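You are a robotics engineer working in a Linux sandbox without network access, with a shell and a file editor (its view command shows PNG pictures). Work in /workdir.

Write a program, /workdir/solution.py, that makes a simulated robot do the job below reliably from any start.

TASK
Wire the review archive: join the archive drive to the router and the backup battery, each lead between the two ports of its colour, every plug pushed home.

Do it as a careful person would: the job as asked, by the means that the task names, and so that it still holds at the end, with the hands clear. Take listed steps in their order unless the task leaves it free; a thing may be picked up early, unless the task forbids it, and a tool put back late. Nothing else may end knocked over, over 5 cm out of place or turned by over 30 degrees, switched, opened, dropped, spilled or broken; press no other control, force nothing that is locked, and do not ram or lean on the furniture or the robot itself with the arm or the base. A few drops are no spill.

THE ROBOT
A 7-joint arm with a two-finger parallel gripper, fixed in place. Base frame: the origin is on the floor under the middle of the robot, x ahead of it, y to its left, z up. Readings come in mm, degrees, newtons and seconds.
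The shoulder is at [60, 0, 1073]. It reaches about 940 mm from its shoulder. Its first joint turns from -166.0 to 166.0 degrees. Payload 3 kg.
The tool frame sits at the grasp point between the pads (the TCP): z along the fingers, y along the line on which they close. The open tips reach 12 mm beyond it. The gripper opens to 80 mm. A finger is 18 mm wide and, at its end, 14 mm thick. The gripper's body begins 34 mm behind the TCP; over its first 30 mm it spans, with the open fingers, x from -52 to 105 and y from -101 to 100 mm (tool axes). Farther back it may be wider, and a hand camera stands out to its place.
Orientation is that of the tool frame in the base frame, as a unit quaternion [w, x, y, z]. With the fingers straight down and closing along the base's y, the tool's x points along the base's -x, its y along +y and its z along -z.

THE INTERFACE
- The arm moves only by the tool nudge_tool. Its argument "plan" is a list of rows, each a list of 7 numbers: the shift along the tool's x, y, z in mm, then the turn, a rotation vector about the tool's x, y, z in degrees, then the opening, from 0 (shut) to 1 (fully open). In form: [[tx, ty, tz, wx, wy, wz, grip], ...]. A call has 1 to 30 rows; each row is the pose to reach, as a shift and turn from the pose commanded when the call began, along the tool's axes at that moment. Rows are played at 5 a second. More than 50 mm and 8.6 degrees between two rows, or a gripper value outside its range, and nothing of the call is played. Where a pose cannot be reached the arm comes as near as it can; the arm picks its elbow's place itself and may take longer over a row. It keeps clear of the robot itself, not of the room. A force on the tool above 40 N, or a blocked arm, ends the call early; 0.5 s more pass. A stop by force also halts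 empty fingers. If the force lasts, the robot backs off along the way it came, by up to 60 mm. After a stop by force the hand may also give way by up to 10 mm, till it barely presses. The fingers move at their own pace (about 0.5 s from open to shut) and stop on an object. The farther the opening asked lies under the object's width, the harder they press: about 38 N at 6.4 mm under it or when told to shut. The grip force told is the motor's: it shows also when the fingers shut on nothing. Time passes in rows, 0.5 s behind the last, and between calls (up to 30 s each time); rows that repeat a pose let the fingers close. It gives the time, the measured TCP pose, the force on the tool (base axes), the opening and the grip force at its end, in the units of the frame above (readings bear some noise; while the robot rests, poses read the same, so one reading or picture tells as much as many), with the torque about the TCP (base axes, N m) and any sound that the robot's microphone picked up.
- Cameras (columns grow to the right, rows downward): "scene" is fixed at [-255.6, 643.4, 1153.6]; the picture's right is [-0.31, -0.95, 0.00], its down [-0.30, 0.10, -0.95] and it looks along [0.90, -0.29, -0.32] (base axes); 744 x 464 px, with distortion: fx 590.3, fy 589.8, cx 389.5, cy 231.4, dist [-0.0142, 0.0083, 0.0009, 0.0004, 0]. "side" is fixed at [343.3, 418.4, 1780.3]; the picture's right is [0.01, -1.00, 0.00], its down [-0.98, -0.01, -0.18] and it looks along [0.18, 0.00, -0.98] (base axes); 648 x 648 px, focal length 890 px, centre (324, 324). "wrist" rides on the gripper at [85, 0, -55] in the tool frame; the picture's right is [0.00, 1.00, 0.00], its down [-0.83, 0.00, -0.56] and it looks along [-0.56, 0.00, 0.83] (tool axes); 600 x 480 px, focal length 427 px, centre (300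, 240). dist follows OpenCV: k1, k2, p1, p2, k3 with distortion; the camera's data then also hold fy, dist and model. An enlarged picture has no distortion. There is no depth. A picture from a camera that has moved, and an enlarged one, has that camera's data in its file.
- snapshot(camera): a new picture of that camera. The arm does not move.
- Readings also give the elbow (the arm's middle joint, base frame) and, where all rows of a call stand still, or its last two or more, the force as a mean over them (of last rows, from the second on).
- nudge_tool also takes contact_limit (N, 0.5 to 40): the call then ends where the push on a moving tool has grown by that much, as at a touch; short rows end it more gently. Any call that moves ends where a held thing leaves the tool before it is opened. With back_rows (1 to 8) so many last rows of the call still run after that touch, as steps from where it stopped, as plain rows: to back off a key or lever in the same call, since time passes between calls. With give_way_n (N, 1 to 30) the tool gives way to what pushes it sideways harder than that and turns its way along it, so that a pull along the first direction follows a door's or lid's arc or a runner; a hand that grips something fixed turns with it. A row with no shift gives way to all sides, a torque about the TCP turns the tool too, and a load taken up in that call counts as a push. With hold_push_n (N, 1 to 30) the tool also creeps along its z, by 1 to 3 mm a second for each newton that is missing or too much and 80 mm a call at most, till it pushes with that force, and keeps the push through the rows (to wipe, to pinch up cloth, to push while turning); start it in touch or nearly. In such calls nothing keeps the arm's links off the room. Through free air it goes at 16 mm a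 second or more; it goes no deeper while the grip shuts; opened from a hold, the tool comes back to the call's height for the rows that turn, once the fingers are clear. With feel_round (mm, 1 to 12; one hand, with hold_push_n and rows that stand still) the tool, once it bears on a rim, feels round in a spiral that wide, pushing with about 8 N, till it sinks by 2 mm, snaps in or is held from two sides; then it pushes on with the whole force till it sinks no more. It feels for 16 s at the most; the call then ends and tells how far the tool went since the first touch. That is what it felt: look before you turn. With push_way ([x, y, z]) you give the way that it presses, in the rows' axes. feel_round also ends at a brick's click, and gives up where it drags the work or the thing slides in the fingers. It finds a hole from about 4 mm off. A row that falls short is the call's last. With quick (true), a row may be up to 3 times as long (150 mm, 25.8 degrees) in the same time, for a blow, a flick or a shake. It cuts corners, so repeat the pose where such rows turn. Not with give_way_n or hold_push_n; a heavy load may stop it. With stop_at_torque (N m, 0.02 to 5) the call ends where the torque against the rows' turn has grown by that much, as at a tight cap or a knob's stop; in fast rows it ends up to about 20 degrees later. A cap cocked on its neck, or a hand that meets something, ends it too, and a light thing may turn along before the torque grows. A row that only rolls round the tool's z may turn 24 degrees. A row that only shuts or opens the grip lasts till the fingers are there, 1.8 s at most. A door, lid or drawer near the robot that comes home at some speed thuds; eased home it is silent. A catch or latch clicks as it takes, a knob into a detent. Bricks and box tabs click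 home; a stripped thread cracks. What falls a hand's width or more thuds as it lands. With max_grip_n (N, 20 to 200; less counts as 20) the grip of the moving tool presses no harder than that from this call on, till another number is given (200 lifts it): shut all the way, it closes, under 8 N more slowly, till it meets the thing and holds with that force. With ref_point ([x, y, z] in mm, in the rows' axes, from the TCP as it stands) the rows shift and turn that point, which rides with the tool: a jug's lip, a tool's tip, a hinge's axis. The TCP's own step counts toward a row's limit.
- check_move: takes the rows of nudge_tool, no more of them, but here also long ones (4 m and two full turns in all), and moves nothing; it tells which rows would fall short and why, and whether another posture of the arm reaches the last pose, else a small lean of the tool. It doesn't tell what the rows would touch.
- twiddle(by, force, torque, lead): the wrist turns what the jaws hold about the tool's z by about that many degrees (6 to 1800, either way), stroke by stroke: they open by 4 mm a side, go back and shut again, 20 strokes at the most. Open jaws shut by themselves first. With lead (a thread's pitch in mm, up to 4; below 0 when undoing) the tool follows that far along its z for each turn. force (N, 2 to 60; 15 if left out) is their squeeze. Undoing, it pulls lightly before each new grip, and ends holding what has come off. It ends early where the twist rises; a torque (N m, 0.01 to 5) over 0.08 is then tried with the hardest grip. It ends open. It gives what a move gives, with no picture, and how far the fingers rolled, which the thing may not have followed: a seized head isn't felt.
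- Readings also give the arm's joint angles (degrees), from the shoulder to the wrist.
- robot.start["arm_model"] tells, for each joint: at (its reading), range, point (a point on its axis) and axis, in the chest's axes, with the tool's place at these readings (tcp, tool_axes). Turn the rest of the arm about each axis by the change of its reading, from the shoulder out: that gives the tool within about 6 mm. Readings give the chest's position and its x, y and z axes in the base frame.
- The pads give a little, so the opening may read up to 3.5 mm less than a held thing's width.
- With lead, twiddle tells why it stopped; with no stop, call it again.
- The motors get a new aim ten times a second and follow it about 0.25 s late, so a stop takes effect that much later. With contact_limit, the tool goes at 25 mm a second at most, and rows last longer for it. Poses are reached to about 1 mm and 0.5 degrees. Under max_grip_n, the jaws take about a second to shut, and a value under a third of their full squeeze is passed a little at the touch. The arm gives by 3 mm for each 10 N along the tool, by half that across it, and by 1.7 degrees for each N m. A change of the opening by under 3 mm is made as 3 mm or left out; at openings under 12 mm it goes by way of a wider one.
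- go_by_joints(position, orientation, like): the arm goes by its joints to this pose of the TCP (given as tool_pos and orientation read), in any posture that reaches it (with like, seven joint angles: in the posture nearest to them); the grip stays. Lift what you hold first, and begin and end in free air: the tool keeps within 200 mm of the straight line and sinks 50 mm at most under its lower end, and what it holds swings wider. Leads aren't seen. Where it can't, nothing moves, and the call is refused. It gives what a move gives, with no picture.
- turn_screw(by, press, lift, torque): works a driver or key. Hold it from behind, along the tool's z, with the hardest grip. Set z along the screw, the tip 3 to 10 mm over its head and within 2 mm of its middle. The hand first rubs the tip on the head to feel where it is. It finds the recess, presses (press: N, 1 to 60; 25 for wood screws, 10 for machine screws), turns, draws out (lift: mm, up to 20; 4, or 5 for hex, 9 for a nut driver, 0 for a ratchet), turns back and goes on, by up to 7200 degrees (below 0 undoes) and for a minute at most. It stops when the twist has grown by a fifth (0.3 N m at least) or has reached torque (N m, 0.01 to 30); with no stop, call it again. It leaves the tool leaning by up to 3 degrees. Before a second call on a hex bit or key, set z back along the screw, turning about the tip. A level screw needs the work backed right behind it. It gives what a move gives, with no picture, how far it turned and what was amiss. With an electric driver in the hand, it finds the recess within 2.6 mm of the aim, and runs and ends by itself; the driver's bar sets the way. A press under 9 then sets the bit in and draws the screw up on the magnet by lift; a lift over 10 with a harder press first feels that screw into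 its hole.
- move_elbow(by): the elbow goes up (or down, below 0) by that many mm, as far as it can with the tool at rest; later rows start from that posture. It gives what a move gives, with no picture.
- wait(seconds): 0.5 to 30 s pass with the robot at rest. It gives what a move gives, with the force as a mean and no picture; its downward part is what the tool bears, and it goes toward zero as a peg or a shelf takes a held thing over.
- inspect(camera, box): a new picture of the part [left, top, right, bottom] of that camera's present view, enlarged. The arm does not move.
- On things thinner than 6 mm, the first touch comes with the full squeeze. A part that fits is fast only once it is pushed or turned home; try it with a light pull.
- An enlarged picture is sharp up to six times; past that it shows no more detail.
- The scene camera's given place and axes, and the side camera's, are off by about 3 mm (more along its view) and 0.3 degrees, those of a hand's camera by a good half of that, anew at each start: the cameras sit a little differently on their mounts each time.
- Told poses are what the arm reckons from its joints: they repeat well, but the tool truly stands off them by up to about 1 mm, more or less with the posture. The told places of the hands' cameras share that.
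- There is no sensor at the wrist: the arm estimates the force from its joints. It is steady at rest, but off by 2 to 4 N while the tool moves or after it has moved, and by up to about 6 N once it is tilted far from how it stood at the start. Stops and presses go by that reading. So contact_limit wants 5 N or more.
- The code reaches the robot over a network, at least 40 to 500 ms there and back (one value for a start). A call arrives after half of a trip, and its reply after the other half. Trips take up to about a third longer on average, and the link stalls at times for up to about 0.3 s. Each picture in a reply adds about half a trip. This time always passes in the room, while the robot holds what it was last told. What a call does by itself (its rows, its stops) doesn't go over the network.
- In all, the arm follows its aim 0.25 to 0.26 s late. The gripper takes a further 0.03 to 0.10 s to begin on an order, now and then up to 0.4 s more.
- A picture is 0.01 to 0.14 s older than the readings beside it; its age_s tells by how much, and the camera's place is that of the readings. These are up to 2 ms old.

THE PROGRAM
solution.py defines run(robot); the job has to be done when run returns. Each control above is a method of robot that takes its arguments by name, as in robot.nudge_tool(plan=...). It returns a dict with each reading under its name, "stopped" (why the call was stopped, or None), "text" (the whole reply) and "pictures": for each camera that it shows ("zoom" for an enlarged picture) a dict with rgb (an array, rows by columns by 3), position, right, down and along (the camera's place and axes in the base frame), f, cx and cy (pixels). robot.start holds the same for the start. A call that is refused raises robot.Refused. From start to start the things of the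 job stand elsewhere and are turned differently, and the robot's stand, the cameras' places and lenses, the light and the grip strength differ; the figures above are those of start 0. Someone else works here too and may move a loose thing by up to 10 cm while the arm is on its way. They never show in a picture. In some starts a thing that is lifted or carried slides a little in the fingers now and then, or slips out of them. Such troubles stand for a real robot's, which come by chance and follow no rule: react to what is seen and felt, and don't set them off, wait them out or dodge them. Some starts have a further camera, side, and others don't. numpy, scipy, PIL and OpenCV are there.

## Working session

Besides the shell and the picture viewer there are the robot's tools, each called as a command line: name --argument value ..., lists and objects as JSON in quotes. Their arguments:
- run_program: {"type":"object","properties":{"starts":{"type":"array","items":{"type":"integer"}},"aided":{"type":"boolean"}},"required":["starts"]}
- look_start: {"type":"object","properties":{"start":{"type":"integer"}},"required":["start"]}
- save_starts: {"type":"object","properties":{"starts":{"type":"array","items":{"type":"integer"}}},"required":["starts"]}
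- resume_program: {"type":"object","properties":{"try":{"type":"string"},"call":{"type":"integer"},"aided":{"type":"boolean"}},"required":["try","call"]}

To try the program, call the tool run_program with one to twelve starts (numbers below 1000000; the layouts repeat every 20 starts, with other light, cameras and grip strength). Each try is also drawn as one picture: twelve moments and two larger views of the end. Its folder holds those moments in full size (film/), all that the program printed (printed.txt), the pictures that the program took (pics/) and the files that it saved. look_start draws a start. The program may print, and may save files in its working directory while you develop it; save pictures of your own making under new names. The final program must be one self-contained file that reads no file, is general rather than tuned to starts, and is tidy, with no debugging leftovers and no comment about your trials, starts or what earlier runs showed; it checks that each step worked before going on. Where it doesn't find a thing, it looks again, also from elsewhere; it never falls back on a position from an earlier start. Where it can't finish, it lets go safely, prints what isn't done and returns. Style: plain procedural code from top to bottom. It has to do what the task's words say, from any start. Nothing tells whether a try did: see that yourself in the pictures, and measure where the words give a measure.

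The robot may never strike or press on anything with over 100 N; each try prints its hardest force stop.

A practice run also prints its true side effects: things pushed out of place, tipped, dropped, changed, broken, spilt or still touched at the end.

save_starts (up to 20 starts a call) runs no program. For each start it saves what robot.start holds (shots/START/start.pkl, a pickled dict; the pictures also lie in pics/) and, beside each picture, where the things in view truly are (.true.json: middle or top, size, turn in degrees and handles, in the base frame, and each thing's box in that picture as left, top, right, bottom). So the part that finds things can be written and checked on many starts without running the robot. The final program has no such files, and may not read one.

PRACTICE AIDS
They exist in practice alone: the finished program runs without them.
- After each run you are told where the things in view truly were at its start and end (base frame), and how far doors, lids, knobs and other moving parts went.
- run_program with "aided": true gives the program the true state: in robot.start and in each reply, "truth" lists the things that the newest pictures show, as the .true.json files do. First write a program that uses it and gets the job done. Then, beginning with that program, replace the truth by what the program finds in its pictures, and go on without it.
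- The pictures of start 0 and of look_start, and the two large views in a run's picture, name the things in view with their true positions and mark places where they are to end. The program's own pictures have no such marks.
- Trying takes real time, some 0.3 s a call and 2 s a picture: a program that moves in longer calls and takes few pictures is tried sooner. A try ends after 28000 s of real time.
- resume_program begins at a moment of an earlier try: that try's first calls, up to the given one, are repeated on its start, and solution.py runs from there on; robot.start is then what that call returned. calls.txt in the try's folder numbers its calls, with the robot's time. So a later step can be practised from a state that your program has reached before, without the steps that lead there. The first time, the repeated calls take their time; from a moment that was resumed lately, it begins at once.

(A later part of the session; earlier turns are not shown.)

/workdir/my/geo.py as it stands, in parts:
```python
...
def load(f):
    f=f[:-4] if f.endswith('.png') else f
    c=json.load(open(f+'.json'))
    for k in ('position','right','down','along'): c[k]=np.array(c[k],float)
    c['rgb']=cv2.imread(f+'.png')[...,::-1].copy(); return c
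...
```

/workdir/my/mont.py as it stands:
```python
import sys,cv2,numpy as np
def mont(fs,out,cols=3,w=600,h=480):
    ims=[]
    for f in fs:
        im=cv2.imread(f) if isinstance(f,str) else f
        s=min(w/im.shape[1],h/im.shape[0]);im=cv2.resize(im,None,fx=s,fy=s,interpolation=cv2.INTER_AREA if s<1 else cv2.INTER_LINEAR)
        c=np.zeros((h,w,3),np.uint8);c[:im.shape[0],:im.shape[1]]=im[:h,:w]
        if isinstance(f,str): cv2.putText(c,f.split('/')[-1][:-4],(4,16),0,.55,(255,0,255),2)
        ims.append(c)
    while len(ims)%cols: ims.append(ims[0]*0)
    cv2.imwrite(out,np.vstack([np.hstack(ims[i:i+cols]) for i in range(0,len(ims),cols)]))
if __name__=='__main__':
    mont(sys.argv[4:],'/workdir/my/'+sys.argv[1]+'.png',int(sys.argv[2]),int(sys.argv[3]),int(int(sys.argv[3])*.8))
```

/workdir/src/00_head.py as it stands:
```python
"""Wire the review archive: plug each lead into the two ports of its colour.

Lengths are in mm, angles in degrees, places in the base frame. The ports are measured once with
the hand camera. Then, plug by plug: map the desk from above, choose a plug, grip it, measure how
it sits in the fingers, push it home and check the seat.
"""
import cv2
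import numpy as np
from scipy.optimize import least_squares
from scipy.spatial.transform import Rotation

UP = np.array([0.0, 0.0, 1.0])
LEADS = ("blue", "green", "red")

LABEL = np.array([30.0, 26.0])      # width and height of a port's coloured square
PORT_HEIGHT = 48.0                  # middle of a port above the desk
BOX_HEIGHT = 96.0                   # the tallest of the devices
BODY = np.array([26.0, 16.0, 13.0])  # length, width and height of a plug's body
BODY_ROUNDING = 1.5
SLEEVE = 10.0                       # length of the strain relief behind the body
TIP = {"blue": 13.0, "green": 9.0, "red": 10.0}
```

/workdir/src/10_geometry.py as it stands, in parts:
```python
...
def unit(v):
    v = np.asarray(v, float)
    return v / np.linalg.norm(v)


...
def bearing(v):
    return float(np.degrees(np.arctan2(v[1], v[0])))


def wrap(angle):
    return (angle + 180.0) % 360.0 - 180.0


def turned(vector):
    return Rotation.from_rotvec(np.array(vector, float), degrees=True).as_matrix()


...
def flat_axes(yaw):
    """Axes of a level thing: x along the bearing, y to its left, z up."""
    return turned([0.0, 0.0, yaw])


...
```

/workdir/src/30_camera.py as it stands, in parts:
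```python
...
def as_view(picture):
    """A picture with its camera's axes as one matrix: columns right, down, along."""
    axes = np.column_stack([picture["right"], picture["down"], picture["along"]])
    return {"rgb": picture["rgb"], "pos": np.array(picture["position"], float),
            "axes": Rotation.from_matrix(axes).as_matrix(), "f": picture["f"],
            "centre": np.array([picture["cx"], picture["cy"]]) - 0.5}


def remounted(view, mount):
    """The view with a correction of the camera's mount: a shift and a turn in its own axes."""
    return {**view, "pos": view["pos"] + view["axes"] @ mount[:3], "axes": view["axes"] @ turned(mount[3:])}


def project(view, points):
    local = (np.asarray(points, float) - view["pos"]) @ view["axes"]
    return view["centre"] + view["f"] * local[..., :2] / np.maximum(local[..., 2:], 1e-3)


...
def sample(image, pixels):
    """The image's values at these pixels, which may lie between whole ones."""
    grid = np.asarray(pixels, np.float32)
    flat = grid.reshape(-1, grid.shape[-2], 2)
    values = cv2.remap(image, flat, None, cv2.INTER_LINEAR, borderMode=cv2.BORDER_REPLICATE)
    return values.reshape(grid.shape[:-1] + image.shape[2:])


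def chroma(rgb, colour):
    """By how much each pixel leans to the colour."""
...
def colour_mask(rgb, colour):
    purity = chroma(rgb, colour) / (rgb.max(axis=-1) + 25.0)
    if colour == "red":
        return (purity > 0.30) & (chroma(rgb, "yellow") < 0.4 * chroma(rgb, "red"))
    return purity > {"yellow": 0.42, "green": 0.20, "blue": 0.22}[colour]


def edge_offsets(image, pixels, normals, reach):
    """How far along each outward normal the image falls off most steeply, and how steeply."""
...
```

```bash
cd /workdir; ls runs/004_start0/pics/*.png | xargs -n1 basename | tr '\n' ' '; cat runs/004_start0/printed.txt | cut -c1-220 | head -50; python3 my/mont.py m1 4 480 $(ls runs/004_start0/pics/*_wrist.png runs/004_start0/pics/*zoom.png 2>/dev/null | sort | head -16)
```

```text
000_scene.png 000_side.png 000_wrist.png 005_wrist.png 007_wrist.png 010_wrist.png 011_zoom.png 013_zoom.png 016_wrist.png 019_wrist.png 020_zoom.png 021_side.png 036_wrist.png 037_scene.png 038_zoom.png 041_wrist.png 044_side.png 045_scene.png 048_wrist.png 051_wrist.png 053_wrist.png 054_zoom.png 056_zoom.png 059_wrist.png 062_wrist.png 063_zoom.png 064_side.png 079_wrist.png 080_scene.png 081_zoom.png 084_wrist.png 087_side.png 088_scene.png <class 'list'>
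time: 1.9 | tool_pos: [350.0, 399.6, 950.0] | orientation: [0.119, -0.381, 0.915, 0.05] | ft_force: [0.4, 1.9, 0.0] | ft_torque: [-0.16, 0.06, 0.0] | opening: 79.9 | grip_force: 0.0 | joint angles: [65.4, -3.0, -11.6, 14
time: 8.6 | tool_pos: [302.2, 511.0, 757.0] | orientation: [-0.049, 0.923, -0.362, -0.121] | ft_force: [1.3, 2.1, 1.7] | ft_torque: [-0.16, 0.22, 0.3] | opening: 36.0 | grip_force: 0.0 | joint angles: [56.8, 35.3, 7.3, 1
time: 10.7 | tool_pos: [302.1, 511.0, 757.2] | orientation: [-0.049, 0.923, -0.362, -0.121] | ft_force: [1.2, 2.1, 1.6] | ft_torque: [-0.16, 0.22, 0.3] | opening: 15.2 | grip_force: 37.7 | joint angles: [56.8, 35.2, 7.3,
time: 13.3 | tool_pos: [301.9, 510.9, 826.8] | orientation: [-0.045, 0.923, -0.362, -0.121] | ft_force: [0.5, 3.2, 0.6] | ft_torque: [-0.27, 0.08, 0.02] | opening: 15.2 | grip_force: 37.7 | joint angles: [57.8, 25.4, 5.5
time: 17.1 | tool_pos: [592.3, 406.7, 837.9] | orientation: [0.12, -0.378, 0.917, 0.048] | ft_force: [-0.2, 1.7, 1.3] | ft_torque: [-0.32, 0.0, -0.05] | opening: 15.2 | grip_force: 37.3 | joint angles: [60.9, 37.9, -23.2
time: 18.9 | tool_pos: [606.7, 423.8, 799.1] | orientation: [0.123, -0.378, 0.916, 0.052] | ft_force: [-0.2, 1.5, 0.6] | ft_torque: [-0.19, 0.03, -0.11] | opening: 15.2 | grip_force: 37.8 | joint angles: [57.8, 45.0, -19
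time: 20.0 | tool_pos: [607.0, 421.4, 798.8] | orientation: [0.116, -0.378, 0.917, 0.052] | ft_force: [-0.6, 1.4, 0.4] | ft_torque: [-0.16, 0.03, -0.13] | opening: 15.2 | grip_force: 38.5 | joint angles: [57.6, 44.9, -20
[{'name': 'red plug', 'centre': [609.0, 423.0, 788.0], 'size': [16.0, 13.0, 46.0], 'yaw': -45.0, 'tilt': 90, 'foot_top_z': [782.0, 795.0]}, {'name': 'red plug', 'centre': [638.0, 184.0, 746.0], 'size': [16.0, 13.0, 46.0]
18 time: 23.3 | tool_pos: [618.9, 435.5, 798.9] | orientation: [0.125, -0.383, 0.914, 0.049] | ft_force: [-0.2, 2.5, 0.2] | ft_torque: [-0.28, -0.09, -0.06] | opening: 15.2 | grip_force: 37.9 | joint angles: [57.6, 47.3,
20 time: 24.4 | tool_pos: [621.1, 436.7, 798.3] | orientation: [0.119, -0.378, 0.917, 0.047] | ft_force: [-0.2, 1.8, 1.0] | ft_torque: [-0.21, -0.01, -0.04] | opening: 15.2 | grip_force: 37.4 | joint angles: [57.6, 47.9,
22 time: 25.5 | tool_pos: [622.6, 437.2, 799.3] | orientation: [0.122, -0.378, 0.916, 0.051] | ft_force: [-0.8, 1.4, 0.5] | ft_torque: [-0.09, -0.09, 0.07] | opening: 15.2 | grip_force: 37.9 | joint angles: [57.2, 47.8, 
24 time: 26.6 | tool_pos: [623.9, 440.1, 798.4] | orientation: [0.119, -0.381, 0.915, 0.053] | ft_force: [0.5, 3.1, 0.5] | ft_torque: [-0.29, 0.09, -0.03] | opening: 15.2 | grip_force: 38.2 | joint angles: [56.8, 48.2, -
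26 time: 27.7 | tool_pos: [625.2, 440.6, 799.6] | orientation: [0.12, -0.378, 0.917, 0.046] | ft_force: [0.0, 2.5, 0.4] | ft_torque: [-0.26, -0.07, -0.06] | opening: 15.2 | grip_force: 38.3 | joint angles: [57.8, 48.6, -
28 time: 28.8 | tool_pos: [626.3, 442.0, 798.5] | orientation: [0.12, -0.38, 0.916, 0.052] | ft_force: [0.4, 1.2, -0.9] | ft_torque: [-0.16, -0.22, -0.1] | opening: 15.2 | grip_force: 38.3 | joint angles: [56.8, 48.7, -2
30 time: 29.9 | tool_pos: [627.1, 443.0, 798.2] | orientation: [0.122, -0.381, 0.915, 0.05] | ft_force: [-2.7, -0.7, -0.7] | ft_torque: [-0.12, -0.1, 0.03] | opening: 15.2 | grip_force: 38.2 | joint angles: [57.1, 48.9, 
32 time: 31.0 | tool_pos: [628.3, 444.6, 798.8] | orientation: [0.117, -0.379, 0.917, 0.05] | ft_force: [-6.5, -3.1, -1.6] | ft_torque: [-0.24, -0.04, 0.04] | opening: 15.2 | grip_force: 37.6 | joint angles: [58.2, 49.6,
34 time: 32.1 | tool_pos: [629.4, 445.3, 798.5] | orientation: [0.12, -0.379, 0.916, 0.051] | ft_force: [-10.4, -6.3, 2.3] | ft_torque: [-0.23, -0.05, -0.01] | opening: 15.2 | grip_force: 37.9 | joint angles: [58.1, 49.8
36 time: 33.2 | tool_pos: [631.9, 448.0, 798.6] | orientation: [0.119, -0.379, 0.916, 0.05] | ft_force: [-10.5, -6.6, 1.7] | ft_torque: [-0.09, -0.08, 0.1] | opening: 15.2 | grip_force: 38.1 | joint angles: [58.0, 50.4, 
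38 time: 34.2 | tool_pos: [632.3, 448.4, 798.6] | orientation: [0.119, -0.379, 0.916, 0.05] | ft_force: [-15.2, -9.5, 3.6] | ft_torque: [-0.16, -0.01, -0.06] | opening: 15.2 | grip_force: 37.9 | joint angles: [58.0, 50.5
[{'name': 'red plug', 'centre': [634.0, 450.0, 788.0], 'size': [16.0, 13.0, 46.0], 'yaw': -45.0, 'tilt': 90, 'foot_top_z': [781.0, 794.0]}, {'name': 'red plug', 'centre': [638.0, 163.0, 746.0], 'size': [16.0, 13.0, 46.0]
time: 37.6 | tool_pos: [632.3, 448.5, 798.5] | orientation: [0.119, -0.379, 0.916, 0.05] | ft_force: [-0.2, 0.9, 0.2] | mean force: [-0.16, 0.75, 0.21] | ft_torque: [-0.09, -0.13, -0.01] | opening: 36.0 | grip_force: 0.1
time: 38.9 | tool_pos: [622.2, 436.0, 848.4] | orientation: [0.126, -0.379, 0.915, 0.05] | ft_force: [-0.7, 1.4, -0.3] | ft_torque: [-0.04, -0.09, 0.05] | opening: 36.0 | grip_force: 0.0 | joint angles: [60.2, 42.3, -24.
[{'name': 'red plug', 'centre': [634.0, 450.0, 788.0], 'size': [16.0, 13.0, 46.0], 'yaw': -45.0, 'tilt': 90, 'foot_top_z': [781.0, 795.0]}, {'name': 'red plug', 'centre': [638.0, 163.0, 746.0], 'size': [16.0, 13.0, 46.0]
time: 48.9 | tool_pos: [635.8, 164.4, 757.4] | orientation: [0.13, 0.233, 0.963, -0.03] | ft_force: [1.2, 1.2, 0.4] | ft_torque: [-0.29, 0.15, 0.09] | opening: 36.0 | grip_force: 0.1 | joint angles: [49.0, 43.6, -27.7, 1
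time: 51.0 | tool_pos: [635.8, 164.2, 757.3] | orientation: [0.125, 0.229, 0.965, -0.029] | ft_force: [1.6, 1.3, 1.3] | ft_torque: [-0.27, 0.29, 0.01] | opening: 14.9 | grip_force: 38.2 | joint angles: [48.5, 43.4, -27.3
time: 53.4 | tool_pos: [634.4, 164.6, 826.4] | orientation: [0.129, 0.232, 0.964, -0.031] | ft_force: [-0.7, 1.0, 0.8] | ft_torque: [-0.11, -0.02, 0.03] | opening: 14.9 | grip_force: 37.7 | joint angles: [55.8, 35.0, -36
time: 56.8 | tool_pos: [720.9, 281.0, 838.6] | orientation: [0.12, -0.378, 0.916, 0.048] | ft_force: [-0.2, 1.1, -0.4] | ft_torque: [-0.12, -0.05, -0.01] | opening: 14.9 | grip_force: 38.1 | joint angles: [26.0, 41.4, -3
time: 58.6 | tool_pos: [733.6, 296.5, 798.9] | orientation: [0.121, -0.383, 0.914, 0.053] | ft_force: [1.3, 2.5, -0.3] | ft_torque: [-0.16, 0.23, 0.04] | opening: 14.9 | grip_force: 38.2 | joint angles: [25.5, 48.6, -2.2
time: 59.7 | tool_pos: [734.1, 294.4, 798.3] | orientation: [0.118, -0.379, 0.917, 0.049] | ft_force: [1.1, 2.2, 0.0] | ft_torque: [-0.17, 0.28, -0.08] | opening: 14.9 | grip_force: 37.8 | joint angles: [26.0, 48.7, -2.9
[{'name': 'red plug', 'centre': [634.0, 450.0, 788.0], 'size': [16.0, 13.0, 46.0], 'yaw': -45.0, 'tilt': 90, 'foot_top_z': [781.0, 795.0]}, {'name': 'red plug', 'centre': [735.0, 296.0, 788.0], 'size': [16.0, 13.0, 46.0]
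18 time: 63.1 | tool_pos: [746.9, 307.4, 798.6] | orientation: [0.125, -0.379, 0.916, 0.049] | ft_force: [0.4, 2.1, 0.2] | ft_torque: [-0.36, -0.03, 0.15] | opening: 14.9 | grip_force: 37.9 | joint angles: [26.5, 51.3, -
20 time: 64.2 | tool_pos: [749.2, 310.0, 799.0] | orientation: [0.118, -0.378, 0.917, 0.049] | ft_force: [-0.3, 1.8, -0.1] | ft_torque: [-0.07, -0.06, -0.04] | opening: 14.9 | grip_force: 37.6 | joint angles: [26.7, 51.9
22 time: 65.3 | tool_pos: [749.5, 310.8, 798.8] | orientation: [0.121, -0.378, 0.916, 0.052] | ft_force: [-0.7, 1.4, -0.7] | ft_torque: [-0.06, -0.21, 0.05] | opening: 14.9 | grip_force: 38.0 | joint angles: [26.4, 51.9,
24 time: 66.4 | tool_pos: [751.9, 312.3, 798.0] | orientation: [0.118, -0.383, 0.915, 0.049] | ft_force: [-0.2, 1.9, 0.4] | ft_torque: [-0.4, -0.06, -0.01] | opening: 14.9 | grip_force: 37.5 | joint angles: [26.6, 52.5, 
26 time: 67.5 | tool_pos: [752.4, 314.1, 798.9] | orientation: [0.122, -0.378, 0.916, 0.052] | ft_force: [0.1, 1.5, 1.2] | ft_torque: [-0.17, -0.05, -0.05] | opening: 14.9 | grip_force: 38.4 | joint angles: [26.5, 52.5, 
28 time: 68.5 | tool_pos: [753.6, 315.2, 799.1] | orientation: [0.121, -0.38, 0.916, 0.049] | ft_force: [-3.6, 1.7, 0.1] | ft_torque: [-0.12, 0.03, 0.05] | opening: 14.9 | grip_force: 37.7 | joint angles: [26.8, 52.9, -3
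30 time: 69.6 | tool_pos: [754.8, 316.1, 798.7] | orientation: [0.121, -0.38, 0.916, 0.05] | ft_force: [-6.6, -0.6, 3.0] | ft_torque: [-0.01, 0.05, 0.03] | opening: 14.9 | grip_force: 37.9 | joint angles: [26.8, 53.1, -3
32 time: 70.7 | tool_pos: [755.3, 316.6, 798.8] | orientation: [0.119, -0.381, 0.916, 0.049] | ft_force: [-12.7, -3.6, 5.5] | ft_torque: [-0.06, 0.08, 0.1] | opening: 14.9 | grip_force: 37.9 | joint angles: [26.8, 53.4, 
34 time: 71.8 | tool_pos: [756.7, 318.0, 798.9] | orientation: [0.118, -0.379, 0.916, 0.053] | ft_force: [-19.9, -9.2, 7.5] | ft_torque: [0.01, -0.01, 0.07] | opening: 14.9 | grip_force: 38.1 | joint angles: [26.5, 53.8,
36 time: 72.9 | tool_pos: [760.1, 321.3, 799.0] | orientation: [0.12, -0.379, 0.916, 0.048] | ft_force: [-18.6, -7.8, 5.5] | ft_torque: [-0.02, 0.05, 0.17] | opening: 14.9 | grip_force: 38.2 | joint angles: [27.1, 54.5, 
38 time: 74.0 | tool_pos: [760.1, 321.2, 798.9] | orientation: [0.121, -0.379, 0.916, 0.049] | ft_force: [-23.1, -9.7, 8.2] | ft_torque: [0.02, 0.01, 0.21] | opening: 14.9 | grip_force: 38.3 | joint angles: [27.0, 54.6, 
[{'name': 'red plug', 'centre': [634.0, 450.0, 788.0], 'size': [16.0, 13.0, 46.0], 'yaw': -45.0, 'tilt': 90, 'foot_top_z': [781.0, 795.0]}, {'name': 'red plug', 'centre': [761.0, 323.0, 788.0], 'size': [16.0, 13.0, 46.0]
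time: 78.0 | tool_pos: [760.0, 321.2, 798.8] | orientation: [0.122, -0.379, 0.916, 0.049] | ft_force: [-0.4, 0.1, -0.6] | mean force: [-0.33, 0.23, -0.53] | ft_torque: [0.02, -0.02, 0.01] | opening: 36.0 | grip_force: 0.
time: 79.2 | tool_pos: [750.9, 309.4, 846.9] | orientation: [0.124, -0.375, 0.917, 0.049] | ft_force: [0.3, 2.5, 0.0] | ft_torque: [-0.25, 0.12, -0.02] | opening: 36.0 | grip_force: 0.1 | joint angles: [26.8, 46.6, -3.7,
[{'name': 'red plug', 'centre': [634.0, 450.0, 788.0], 'size': [16.0, 13.0, 46.0], 'yaw': -45.0, 'tilt': 90, 'foot_top_z': [781.0, 795.0]}, {'name': 'red plug', 'centre': [761.0, 323.0, 788.0], 'size': [16.0, 13.0, 46.0]
```

View /workdir/my/m1.png

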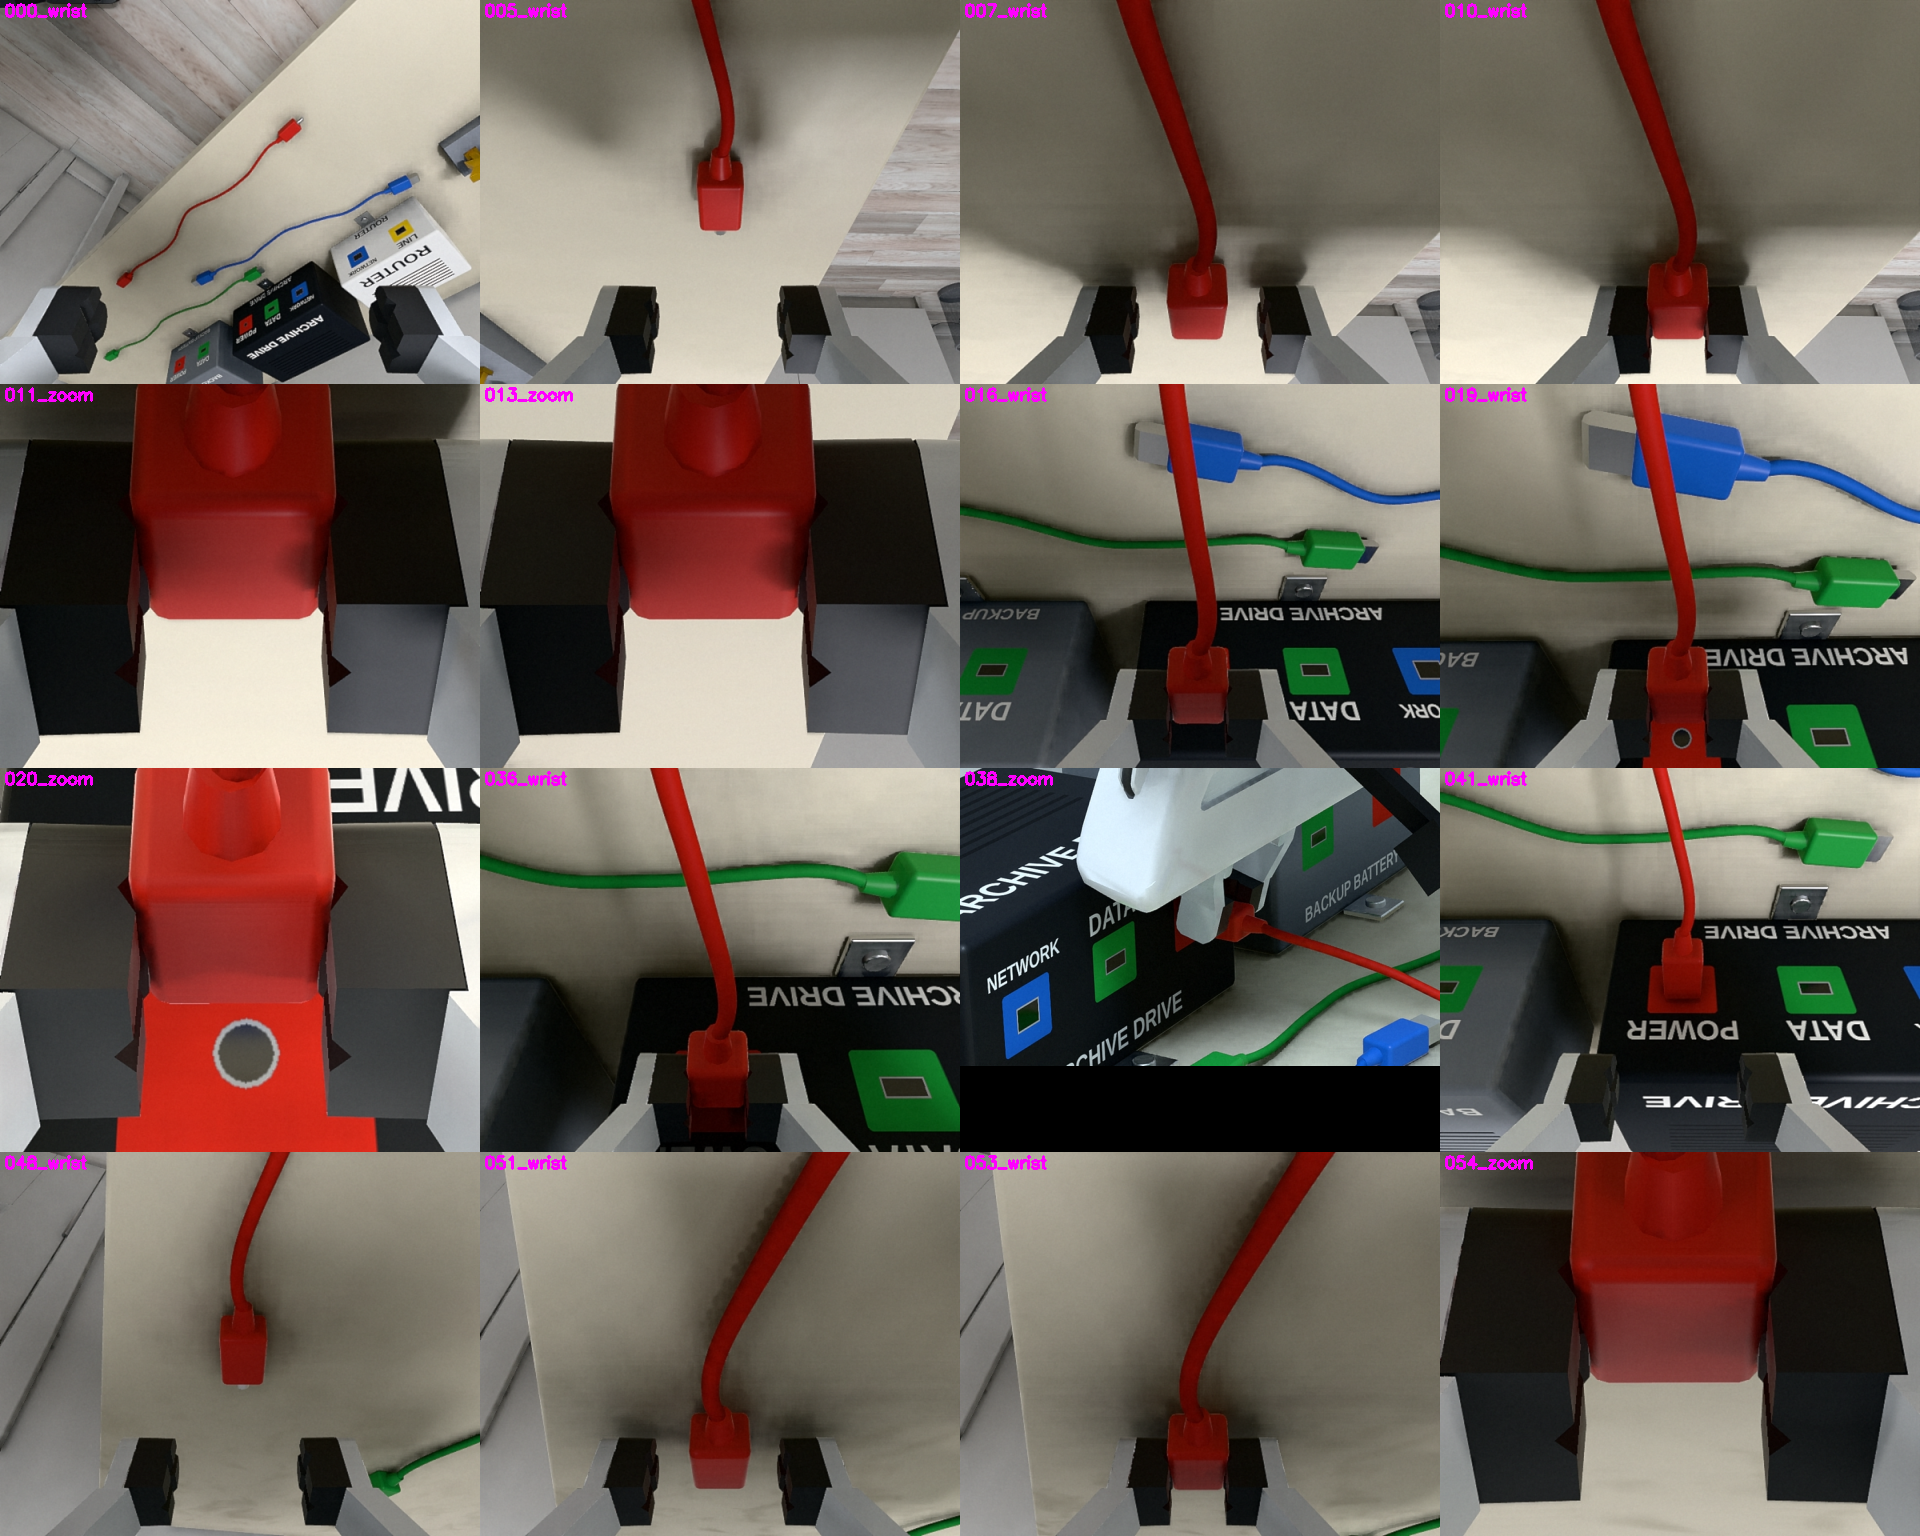

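```bash
cd /workdir; cat > src/50_map.py <<'E'


# ---------------------------------------------------------------- mapping the desk
# Row coordinates: x to the left along the devices, y out from their fronts, z up from the desk.

def from_row(job, x, y, z):
    return job["origin"] + np.stack(np.broadcast_arrays(x, y, z), axis=-1) @ job["row"].T


def in_row(job, points):
    return (points - job["origin"]) @ job["row"]


def disc(diameter):
    return cv2.getStructuringElement(cv2.MORPH_ELLIPSE, (diameter, diameter))


def with_masks(view):
    """The view with a mask for each colour, carried on beneath cords of the other colours."""
    masks = {colour: colour_mask(view["rgb"], colour).astype(np.uint8) for colour in (*LEADS, "yellow")}
    leads = cv2.dilate(np.max([masks[colour] for colour in LEADS], axis=0), disc(3))
    for colour in LEADS:
        others = cv2.dilate(np.max([masks[other] for other in LEADS if other != colour], axis=0), disc(3))
        masks[colour] |= cv2.morphologyEx(masks[colour], cv2.MORPH_CLOSE, disc(9)) & others
    return {**view, "masks": {**masks, "leads": leads}}


def filled(job, mask, points):
    """Which of the points fall on this mask in every view of the desk that has them in sight."""
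    seen, solid = np.zeros(points.shape[:-1], bool), np.ones(points.shape[:-1], bool)
    for view in job["views"]:
        pixels = np.round(project(view, points)).astype(int)
        clipped = np.clip(pixels, 0, np.array(view["rgb"].shape[1::-1]) - 1)
        inside = (pixels == clipped).all(axis=-1)
        solid &= ~inside | (view["masks"][mask][clipped[..., 1], clipped[..., 0]] > 0)
        seen |= inside
    return seen & solid


def grid(*ranges):
    """All points of a block; each range is (from, to, number of points)."""
    return np.stack(np.meshgrid(*[np.linspace(*span) for span in ranges]), axis=-1).reshape(-1, 3)


def loose_plugs(job, colour):
    """The plugs of this colour that lie on the desk: the body's middle, and axes with x to the tip."""
    x, y = np.meshgrid(np.arange(-DESK_REACH, DESK_REACH), np.arange(0.0, DESK_DEPTH + 60.0))
    outline = filled(job, colour, from_row(job, x, y, 8.0)).astype(np.uint8)
    bodies = cv2.morphologyEx(outline, cv2.MORPH_OPEN, disc(11))
    plugs = []
    for contour in cv2.findContours(bodies, cv2.RETR_EXTERNAL, cv2.CHAIN_APPROX_NONE)[0]:
        area = cv2.contourArea(contour)
        middle = contour.reshape(-1, 2).mean(axis=0)
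        if area < 220.0 or middle[1] < 7.0:
            continue
        pos = from_row(job, middle[0] - DESK_REACH, middle[1], BODY[2] / 2)
        yaws = np.arange(0.0, 360.0, 4.0)
        scores = np.array([plug_likeness(job, colour, pos, flat_axes(yaw)) for yaw in yaws])
        yaw = yaws[np.argmax(scores + np.roll(scores, 1) + np.roll(scores, -1))]
        plugs.append({"colour": colour, "pos": pos, "axes": flat_axes(yaw), "score": scores.max()})
    return sorted(plugs, key=lambda plug: -plug["score"])[:2]


def plug_likeness(job, colour, pos, axes):
    """High where a body and a sleeve of this colour show in this pose, with none of it beside or ahead."""
    parts = ((1.0, grid((-12, 12, 13), (-7, 7, 8), (0, 0, 1))), (0.5, grid((-24, -15, 10), (-2, 2, 3), (0, 0, 1))),
             (-0.5, grid((-12, 12, 13), (-11, 11, 2), (0, 0, 1))), (-0.5, grid((17, 24, 8), (-6, 6, 5), (0, 0, 1))))
    return sum(weight * filled(job, colour, pos + points @ axes.T).mean() for weight, points in parts)


# ---------------------------------------------------------------- measuring a plug

def outline_points(view, pos, axes):
    """Points on the body's edges that form its outline in the view, with their outward normals there."""
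    half = BODY / 2 - BODY_ROUNDING
    corners = grid(*[(-size, size, 2) for size in half])
    pixels = project(view, pos + corners @ axes.T)
    order = cv2.convexHull(pixels.astype(np.float32), returnPoints=False).ravel()
    points, normals = [], []
    for start, end in zip(order, np.roll(order, -1)):
        along = pixels[end] - pixels[start]
        count = int(np.ceil(12 * np.linalg.norm(along) / np.ptp(pixels, axis=0).max()))
        for share in (np.arange(count) + 1.0) / (count + 1):
            points.append(corners[start] + share * (corners[end] - corners[start]))
            normals.append(unit([along[1], -along[0]]))
    return np.array(points), np.array(normals)


def fit_plug(views, colour, pos, axes, slack, reaches=(4.0, 2.5, 1.2)):
    """Fit the body to its coloured outline. slack: how far it may be off along and about its own axes.

    Returns its middle, its axes and the share of the outline that fits in the worst of the views.
    """
    images = [cv2.GaussianBlur(chroma(view["rgb"], colour), (0, 0), 0.6 * view["f"] / 427.0) for view in views]

    def posed(values):
        return pos + axes @ values[:3], axes @ turned(values[3:])

    def gaps(values, view, points, normals, edge):
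        middle, frame = posed(values)
        places = middle + points @ frame.T
        scale = view["f"] / ((places - view["pos"]) @ view["axes"][:, 2])
        return ((project(view, places) - edge) * normals).sum(axis=1) / scale + BODY_ROUNDING

    values = np.zeros(6)
    for reach in reaches:
        edges, counts = [], []
        for view, image in zip(views, images):
            middle, frame = posed(values)
            points, normals = outline_points(view, middle, frame)
            scale = view["f"] / np.linalg.norm(middle - view["pos"])
            pixels = project(view, middle + points @ frame.T) + BODY_ROUNDING * scale * normals
            offsets, _ = edge_offsets(image, pixels, normals, max(2.0, reach * scale))
            edge = pixels + offsets[:, None] * normals
            inner, outer = (sample(image, edge + side * max(1.5, 0.8 * scale) * normals) for side in (-1, 1))
            clear = (inner > 10.0) & (outer < 0.55 * inner)
            edges.append((view, points[clear], normals[clear], edge[clear]))
            counts.append(len(points))
        values = least_squares(
            lambda v: np.concatenate([v / slack / 2] + [gaps(v, *edge) / (0.25 * reach) for edge in edges]),
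            values, loss="cauchy", max_nfev=20).x
    shares = [np.sum(np.abs(gaps(values, *edge)) < 0.8) / count for edge, count in zip(edges, counts)]
    return *posed(values), min(shares)
E
python3 - <<'E'
s=open('/workdir/src/00_head.py').read()
s=s.replace('BOX_HEIGHT =','DESK_DEPTH = 250.0                  # from the devices\' fronts to the desk\'s edge\nDESK_REACH = 520.0                  # how far along the desk leads are looked for\nBOX_HEIGHT =')
open('/workdir/src/00_head.py','w').write(s)
E
cat src/00* src/10* src/20* src/30* src/40* src/50* > my/lib.py
cat > my/t1.py <<'E'
import sys; sys.path.insert(0,'/workdir/my')
import geo,pickle,glob,json,time
from lib import *
np.set_printoptions(precision=1,suppress=True,linewidth=170)
for s in range(10):
    job=pickle.load(open(f'runs/006_start{s}/job.pkl','rb'))
    job['origin']=job['ports'][3]['pos']-UP*48;job['row']=flat_axes(job['yaw']+90)
    job['views']=[with_masks(remounted(as_view(geo.load(f)),job['mount'])) for f in sorted(glob.glob(f'runs/006_start{s}/pics/*_wrist.png'))[-3:]]
    T={}
    for f in glob.glob(f'shots/{s}/pics/*.true.json'):
        for t in json.load(open(f))['things']: T[(t['name'],tuple(t['centre']))]=t
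    out=[];t0=time.time()
    for c in LEADS:
        for p in loose_plugs(job,c):
            t=min((t for k,t in T.items() if k[0]==c+' plug'),key=lambda t:np.linalg.norm(t['centre']-p['pos']))
            ax=flat_axes(t['yaw']+90);true=t['centre']-ax[:,0]*(TIP[c]-SLEEVE)/2
            q,a,sh=fit_plug(job['views'],c,p['pos'],p['axes'],np.array([3,3,3,10,5,8.]))
            out.append('%s %.2f %s %d | %s %d %.2f'%(c[0],p['score'],((p['pos']-true)@ax)[:2],wrap(bearing(p['axes'][:,0])-t['yaw']-90),(q-true)@ax,wrap(bearing(a[:,0])-t['yaw']-90),sh))
    print(s,'%.1fs'%(time.time()-t0));print('   '+'\n   '.join(out))
E
python3 my/t1.py
```

```text
0 0.6s
   b 1.43 [-3.2  0.5] 0 | [-1.6  0.5  0.7] 0 0.68
   b 1.40 [-0.6 -0.4] 0 | [ 0.1 -0.6  1.6] 0 0.81
   g 1.43 [-2.7  0.8] -2 | [-2.   0.8  1.4] -1 0.83
   g 1.42 [-0.3 -0.4] 1 | [-0.3 -0.3  2.5] 3 0.00
   r 1.45 [1.  0.1] -1 | [ 1.4 -0.5 -0.9] -2 0.73
   r 1.44 [-2.4  0.6] -1 | [-1.2  0.9  1.2] 1 0.82
1 0.5s
   b 1.44 [-0.6  0.9] -1 | [ 1.1  0.9 -0.7] 0 0.18
   b 1.41 [-2.1 -0.5] -1 | [-1.6 -1.1  2.8] 1 0.79
   g 1.47 [-1.3 -0.6] 0 | [-1.4 -0.6  2.1] 1 0.00
   g 1.46 [-0.5  1.2] 1 | [-0.1  1.3  2.3] 0 0.42
   r 1.48 [0.2 0.9] -1 | [ 1.3  1.5 -0.3] -1 0.00
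   r 1.45 [-1.7 -1.4] 2 | [-1.6 -1.8  2.2] 0 0.76
2 0.5s
   b 1.44 [-2.8  0.1] 0 | [-2.  -0.4 -0.3] 0 0.71
   b 1.38 [-0.5  0. ] 0 | [ 0.3  0.  -0.4] 0 0.00
   g 1.43 [-0.8 -0.8] 3 | [-0.5 -0.6 -1.1] 0 0.00
   g 1.42 [-1.1  0.5] -1 | [-0.2  0.4 -0.1] -1 0.83
   r 1.47 [-1.2 -0.6] 2 | [-1.2 -1.   1.4] -2 0.60
   r 1.43 [-0.8  0.5] -1 | [ 0.7  1.1 -0.3] 0 0.00
3 0.5s
   b 1.44 [-2.6  1.1] -1 | [-1.3  0.7 -2.7] 3 0.24
   b 1.41 [ 0.8 -0.4] 2 | [ 1.2 -0.6  1.2] 1 0.78
   g 1.43 [-2.3  1.2] 1 | [-2.1  1.1 -0.7] 0 0.74
   g 1.42 [-1. -1.] 0 | [-0.1 -1.2  1.1] 1 0.03
   r 1.43 [-0.4  0.4] 4 | [ 1.  -0.1 -0.8] 0 0.00
   r 1.42 [-2.7  0.4] 0 | [-1.2  0.6 -2.5] 0 0.76
4 0.5s
   b 1.45 [-0.8 -0.2] 1 | [-0.2  0.2  0.2] 0 0.84
   b 1.42 [-2.4  0. ] -3 | [-0.1 -0.2 -1.6] 0 0.00
   g 1.44 [-1.1  0.3] 3 | [-0.2 -0.1  0.1] 0 0.00
   g 1.44 [-2.3  0.3] -1 | [-1.   0.4 -0.5] 0 0.20
   r 1.44 [-2.2  0.5] 0 | [-0.6  1.  -0.7] 1 0.00
   r 1.44 [-0.2 -0.5] 0 | [ 0.1 -0.8  1.1] -1 0.67
5 0.5s
   b 1.33 [-0.8  1.7] 3 | [0.4 1.7 1.9] 0 0.83
   b 1.17 [-2.5 -1.5] -1 | [-0.6 -1.3  1.8] 0 0.34
   g 1.39 [-2.3 -1.8] -3 | [-1.1 -1.3  1.9] 0 0.71
   g 1.38 [-0.9  1. ] 0 | [ 1.8  0.7 -1. ] -2 0.00
   r 1.45 [-0.1  1.4] 2 | [0.3 1.  2.3] -1 0.73
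   r 1.31 [-2.2 -1.8] -1 | [-0.2 -1.   3.5] 2 0.42
6 0.5s
   b 1.46 [-1.   0.4] 0 | [-1.1 -0.   1.7] 1 0.80
   b 1.41 [-1.  -0.6] 0 | [ 0.2 -0.7  0.7] -1 0.46
   g 1.45 [-1.8  0. ] -1 | [-0.6  0.3  2.3] 0 0.78
   g 1.38 [-2.7  0. ] 2 | [-0.8  0.4 -0.1] 1 0.00
   r 1.44 [-0.1  0.1] 0 | [-0.3 -0.3  0.9] 0 0.75
   r 1.40 [-1.3 -0. ] 1 | [0.  0.2 1.2] 1 0.00
7 0.5s
   b 1.43 [-1.3  1.5] 1 | [-1.3  1.2  1.4] 1 0.76
   b 1.42 [-0.8 -1.1] -2 | [-0.6 -1.2  1.5] 0 0.00
   g 1.49 [-1.4  1.1] 3 | [ 0.1  1.4 -1.3] 0 0.00
   g 1.45 [-1.4 -1.2] -1 | [-1.2 -0.8  1.7] 0 0.78
   r 1.42 [-1.   2.1] 2 | [-0.2  1.4 -0.5] -1 0.00
   r 1.38 [-0.2 -1.5] -2 | [ 0.5 -1.3  0.9] 1 0.09
8 0.5s
   b 1.42 [-1.  -1.4] 1 | [-0.5 -1.3  1.2] 0 0.03
   b 1.41 [-1.3  1.5] 0 | [-1.4  1.   2.9] 0 0.82
   g 1.46 [-0.4 -1.9] -1 | [-0.4 -1.6  2.4] 0 0.82
   g 1.46 [-2.1  1. ] 3 | [0.3 1.6 0.4] 0 0.00
   r 1.45 [-1.1  1.8] 0 | [ 0.6  1.3 -1. ] 0 0.00
   r 1.44 [-1.8 -1.8] 0 | [-0.8 -1.6  1.3] 0 0.51
9 0.5s
   b 1.44 [-1.3 -0.1] 1 | [-1.5 -0.   2.3] 2 0.03
   b 1.41 [-0.7  0.3] 0 | [-0.2  0.4  2.2] 0 0.70
   g 1.44 [-2.   0.1] -1 | [-1.1  0.   1.2] 0 0.00
   g 1.42 [-1.9  0. ] -1 | [-0.8  0.5  1.5] 0 0.75
   r 1.47 [-1.2  0.2] 1 | [-0.7  0.6  0.6] 0 0.69
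   r 1.44 [-1.   0.2] 1 | [0.7 0.3 0.2] 0 0.11
```

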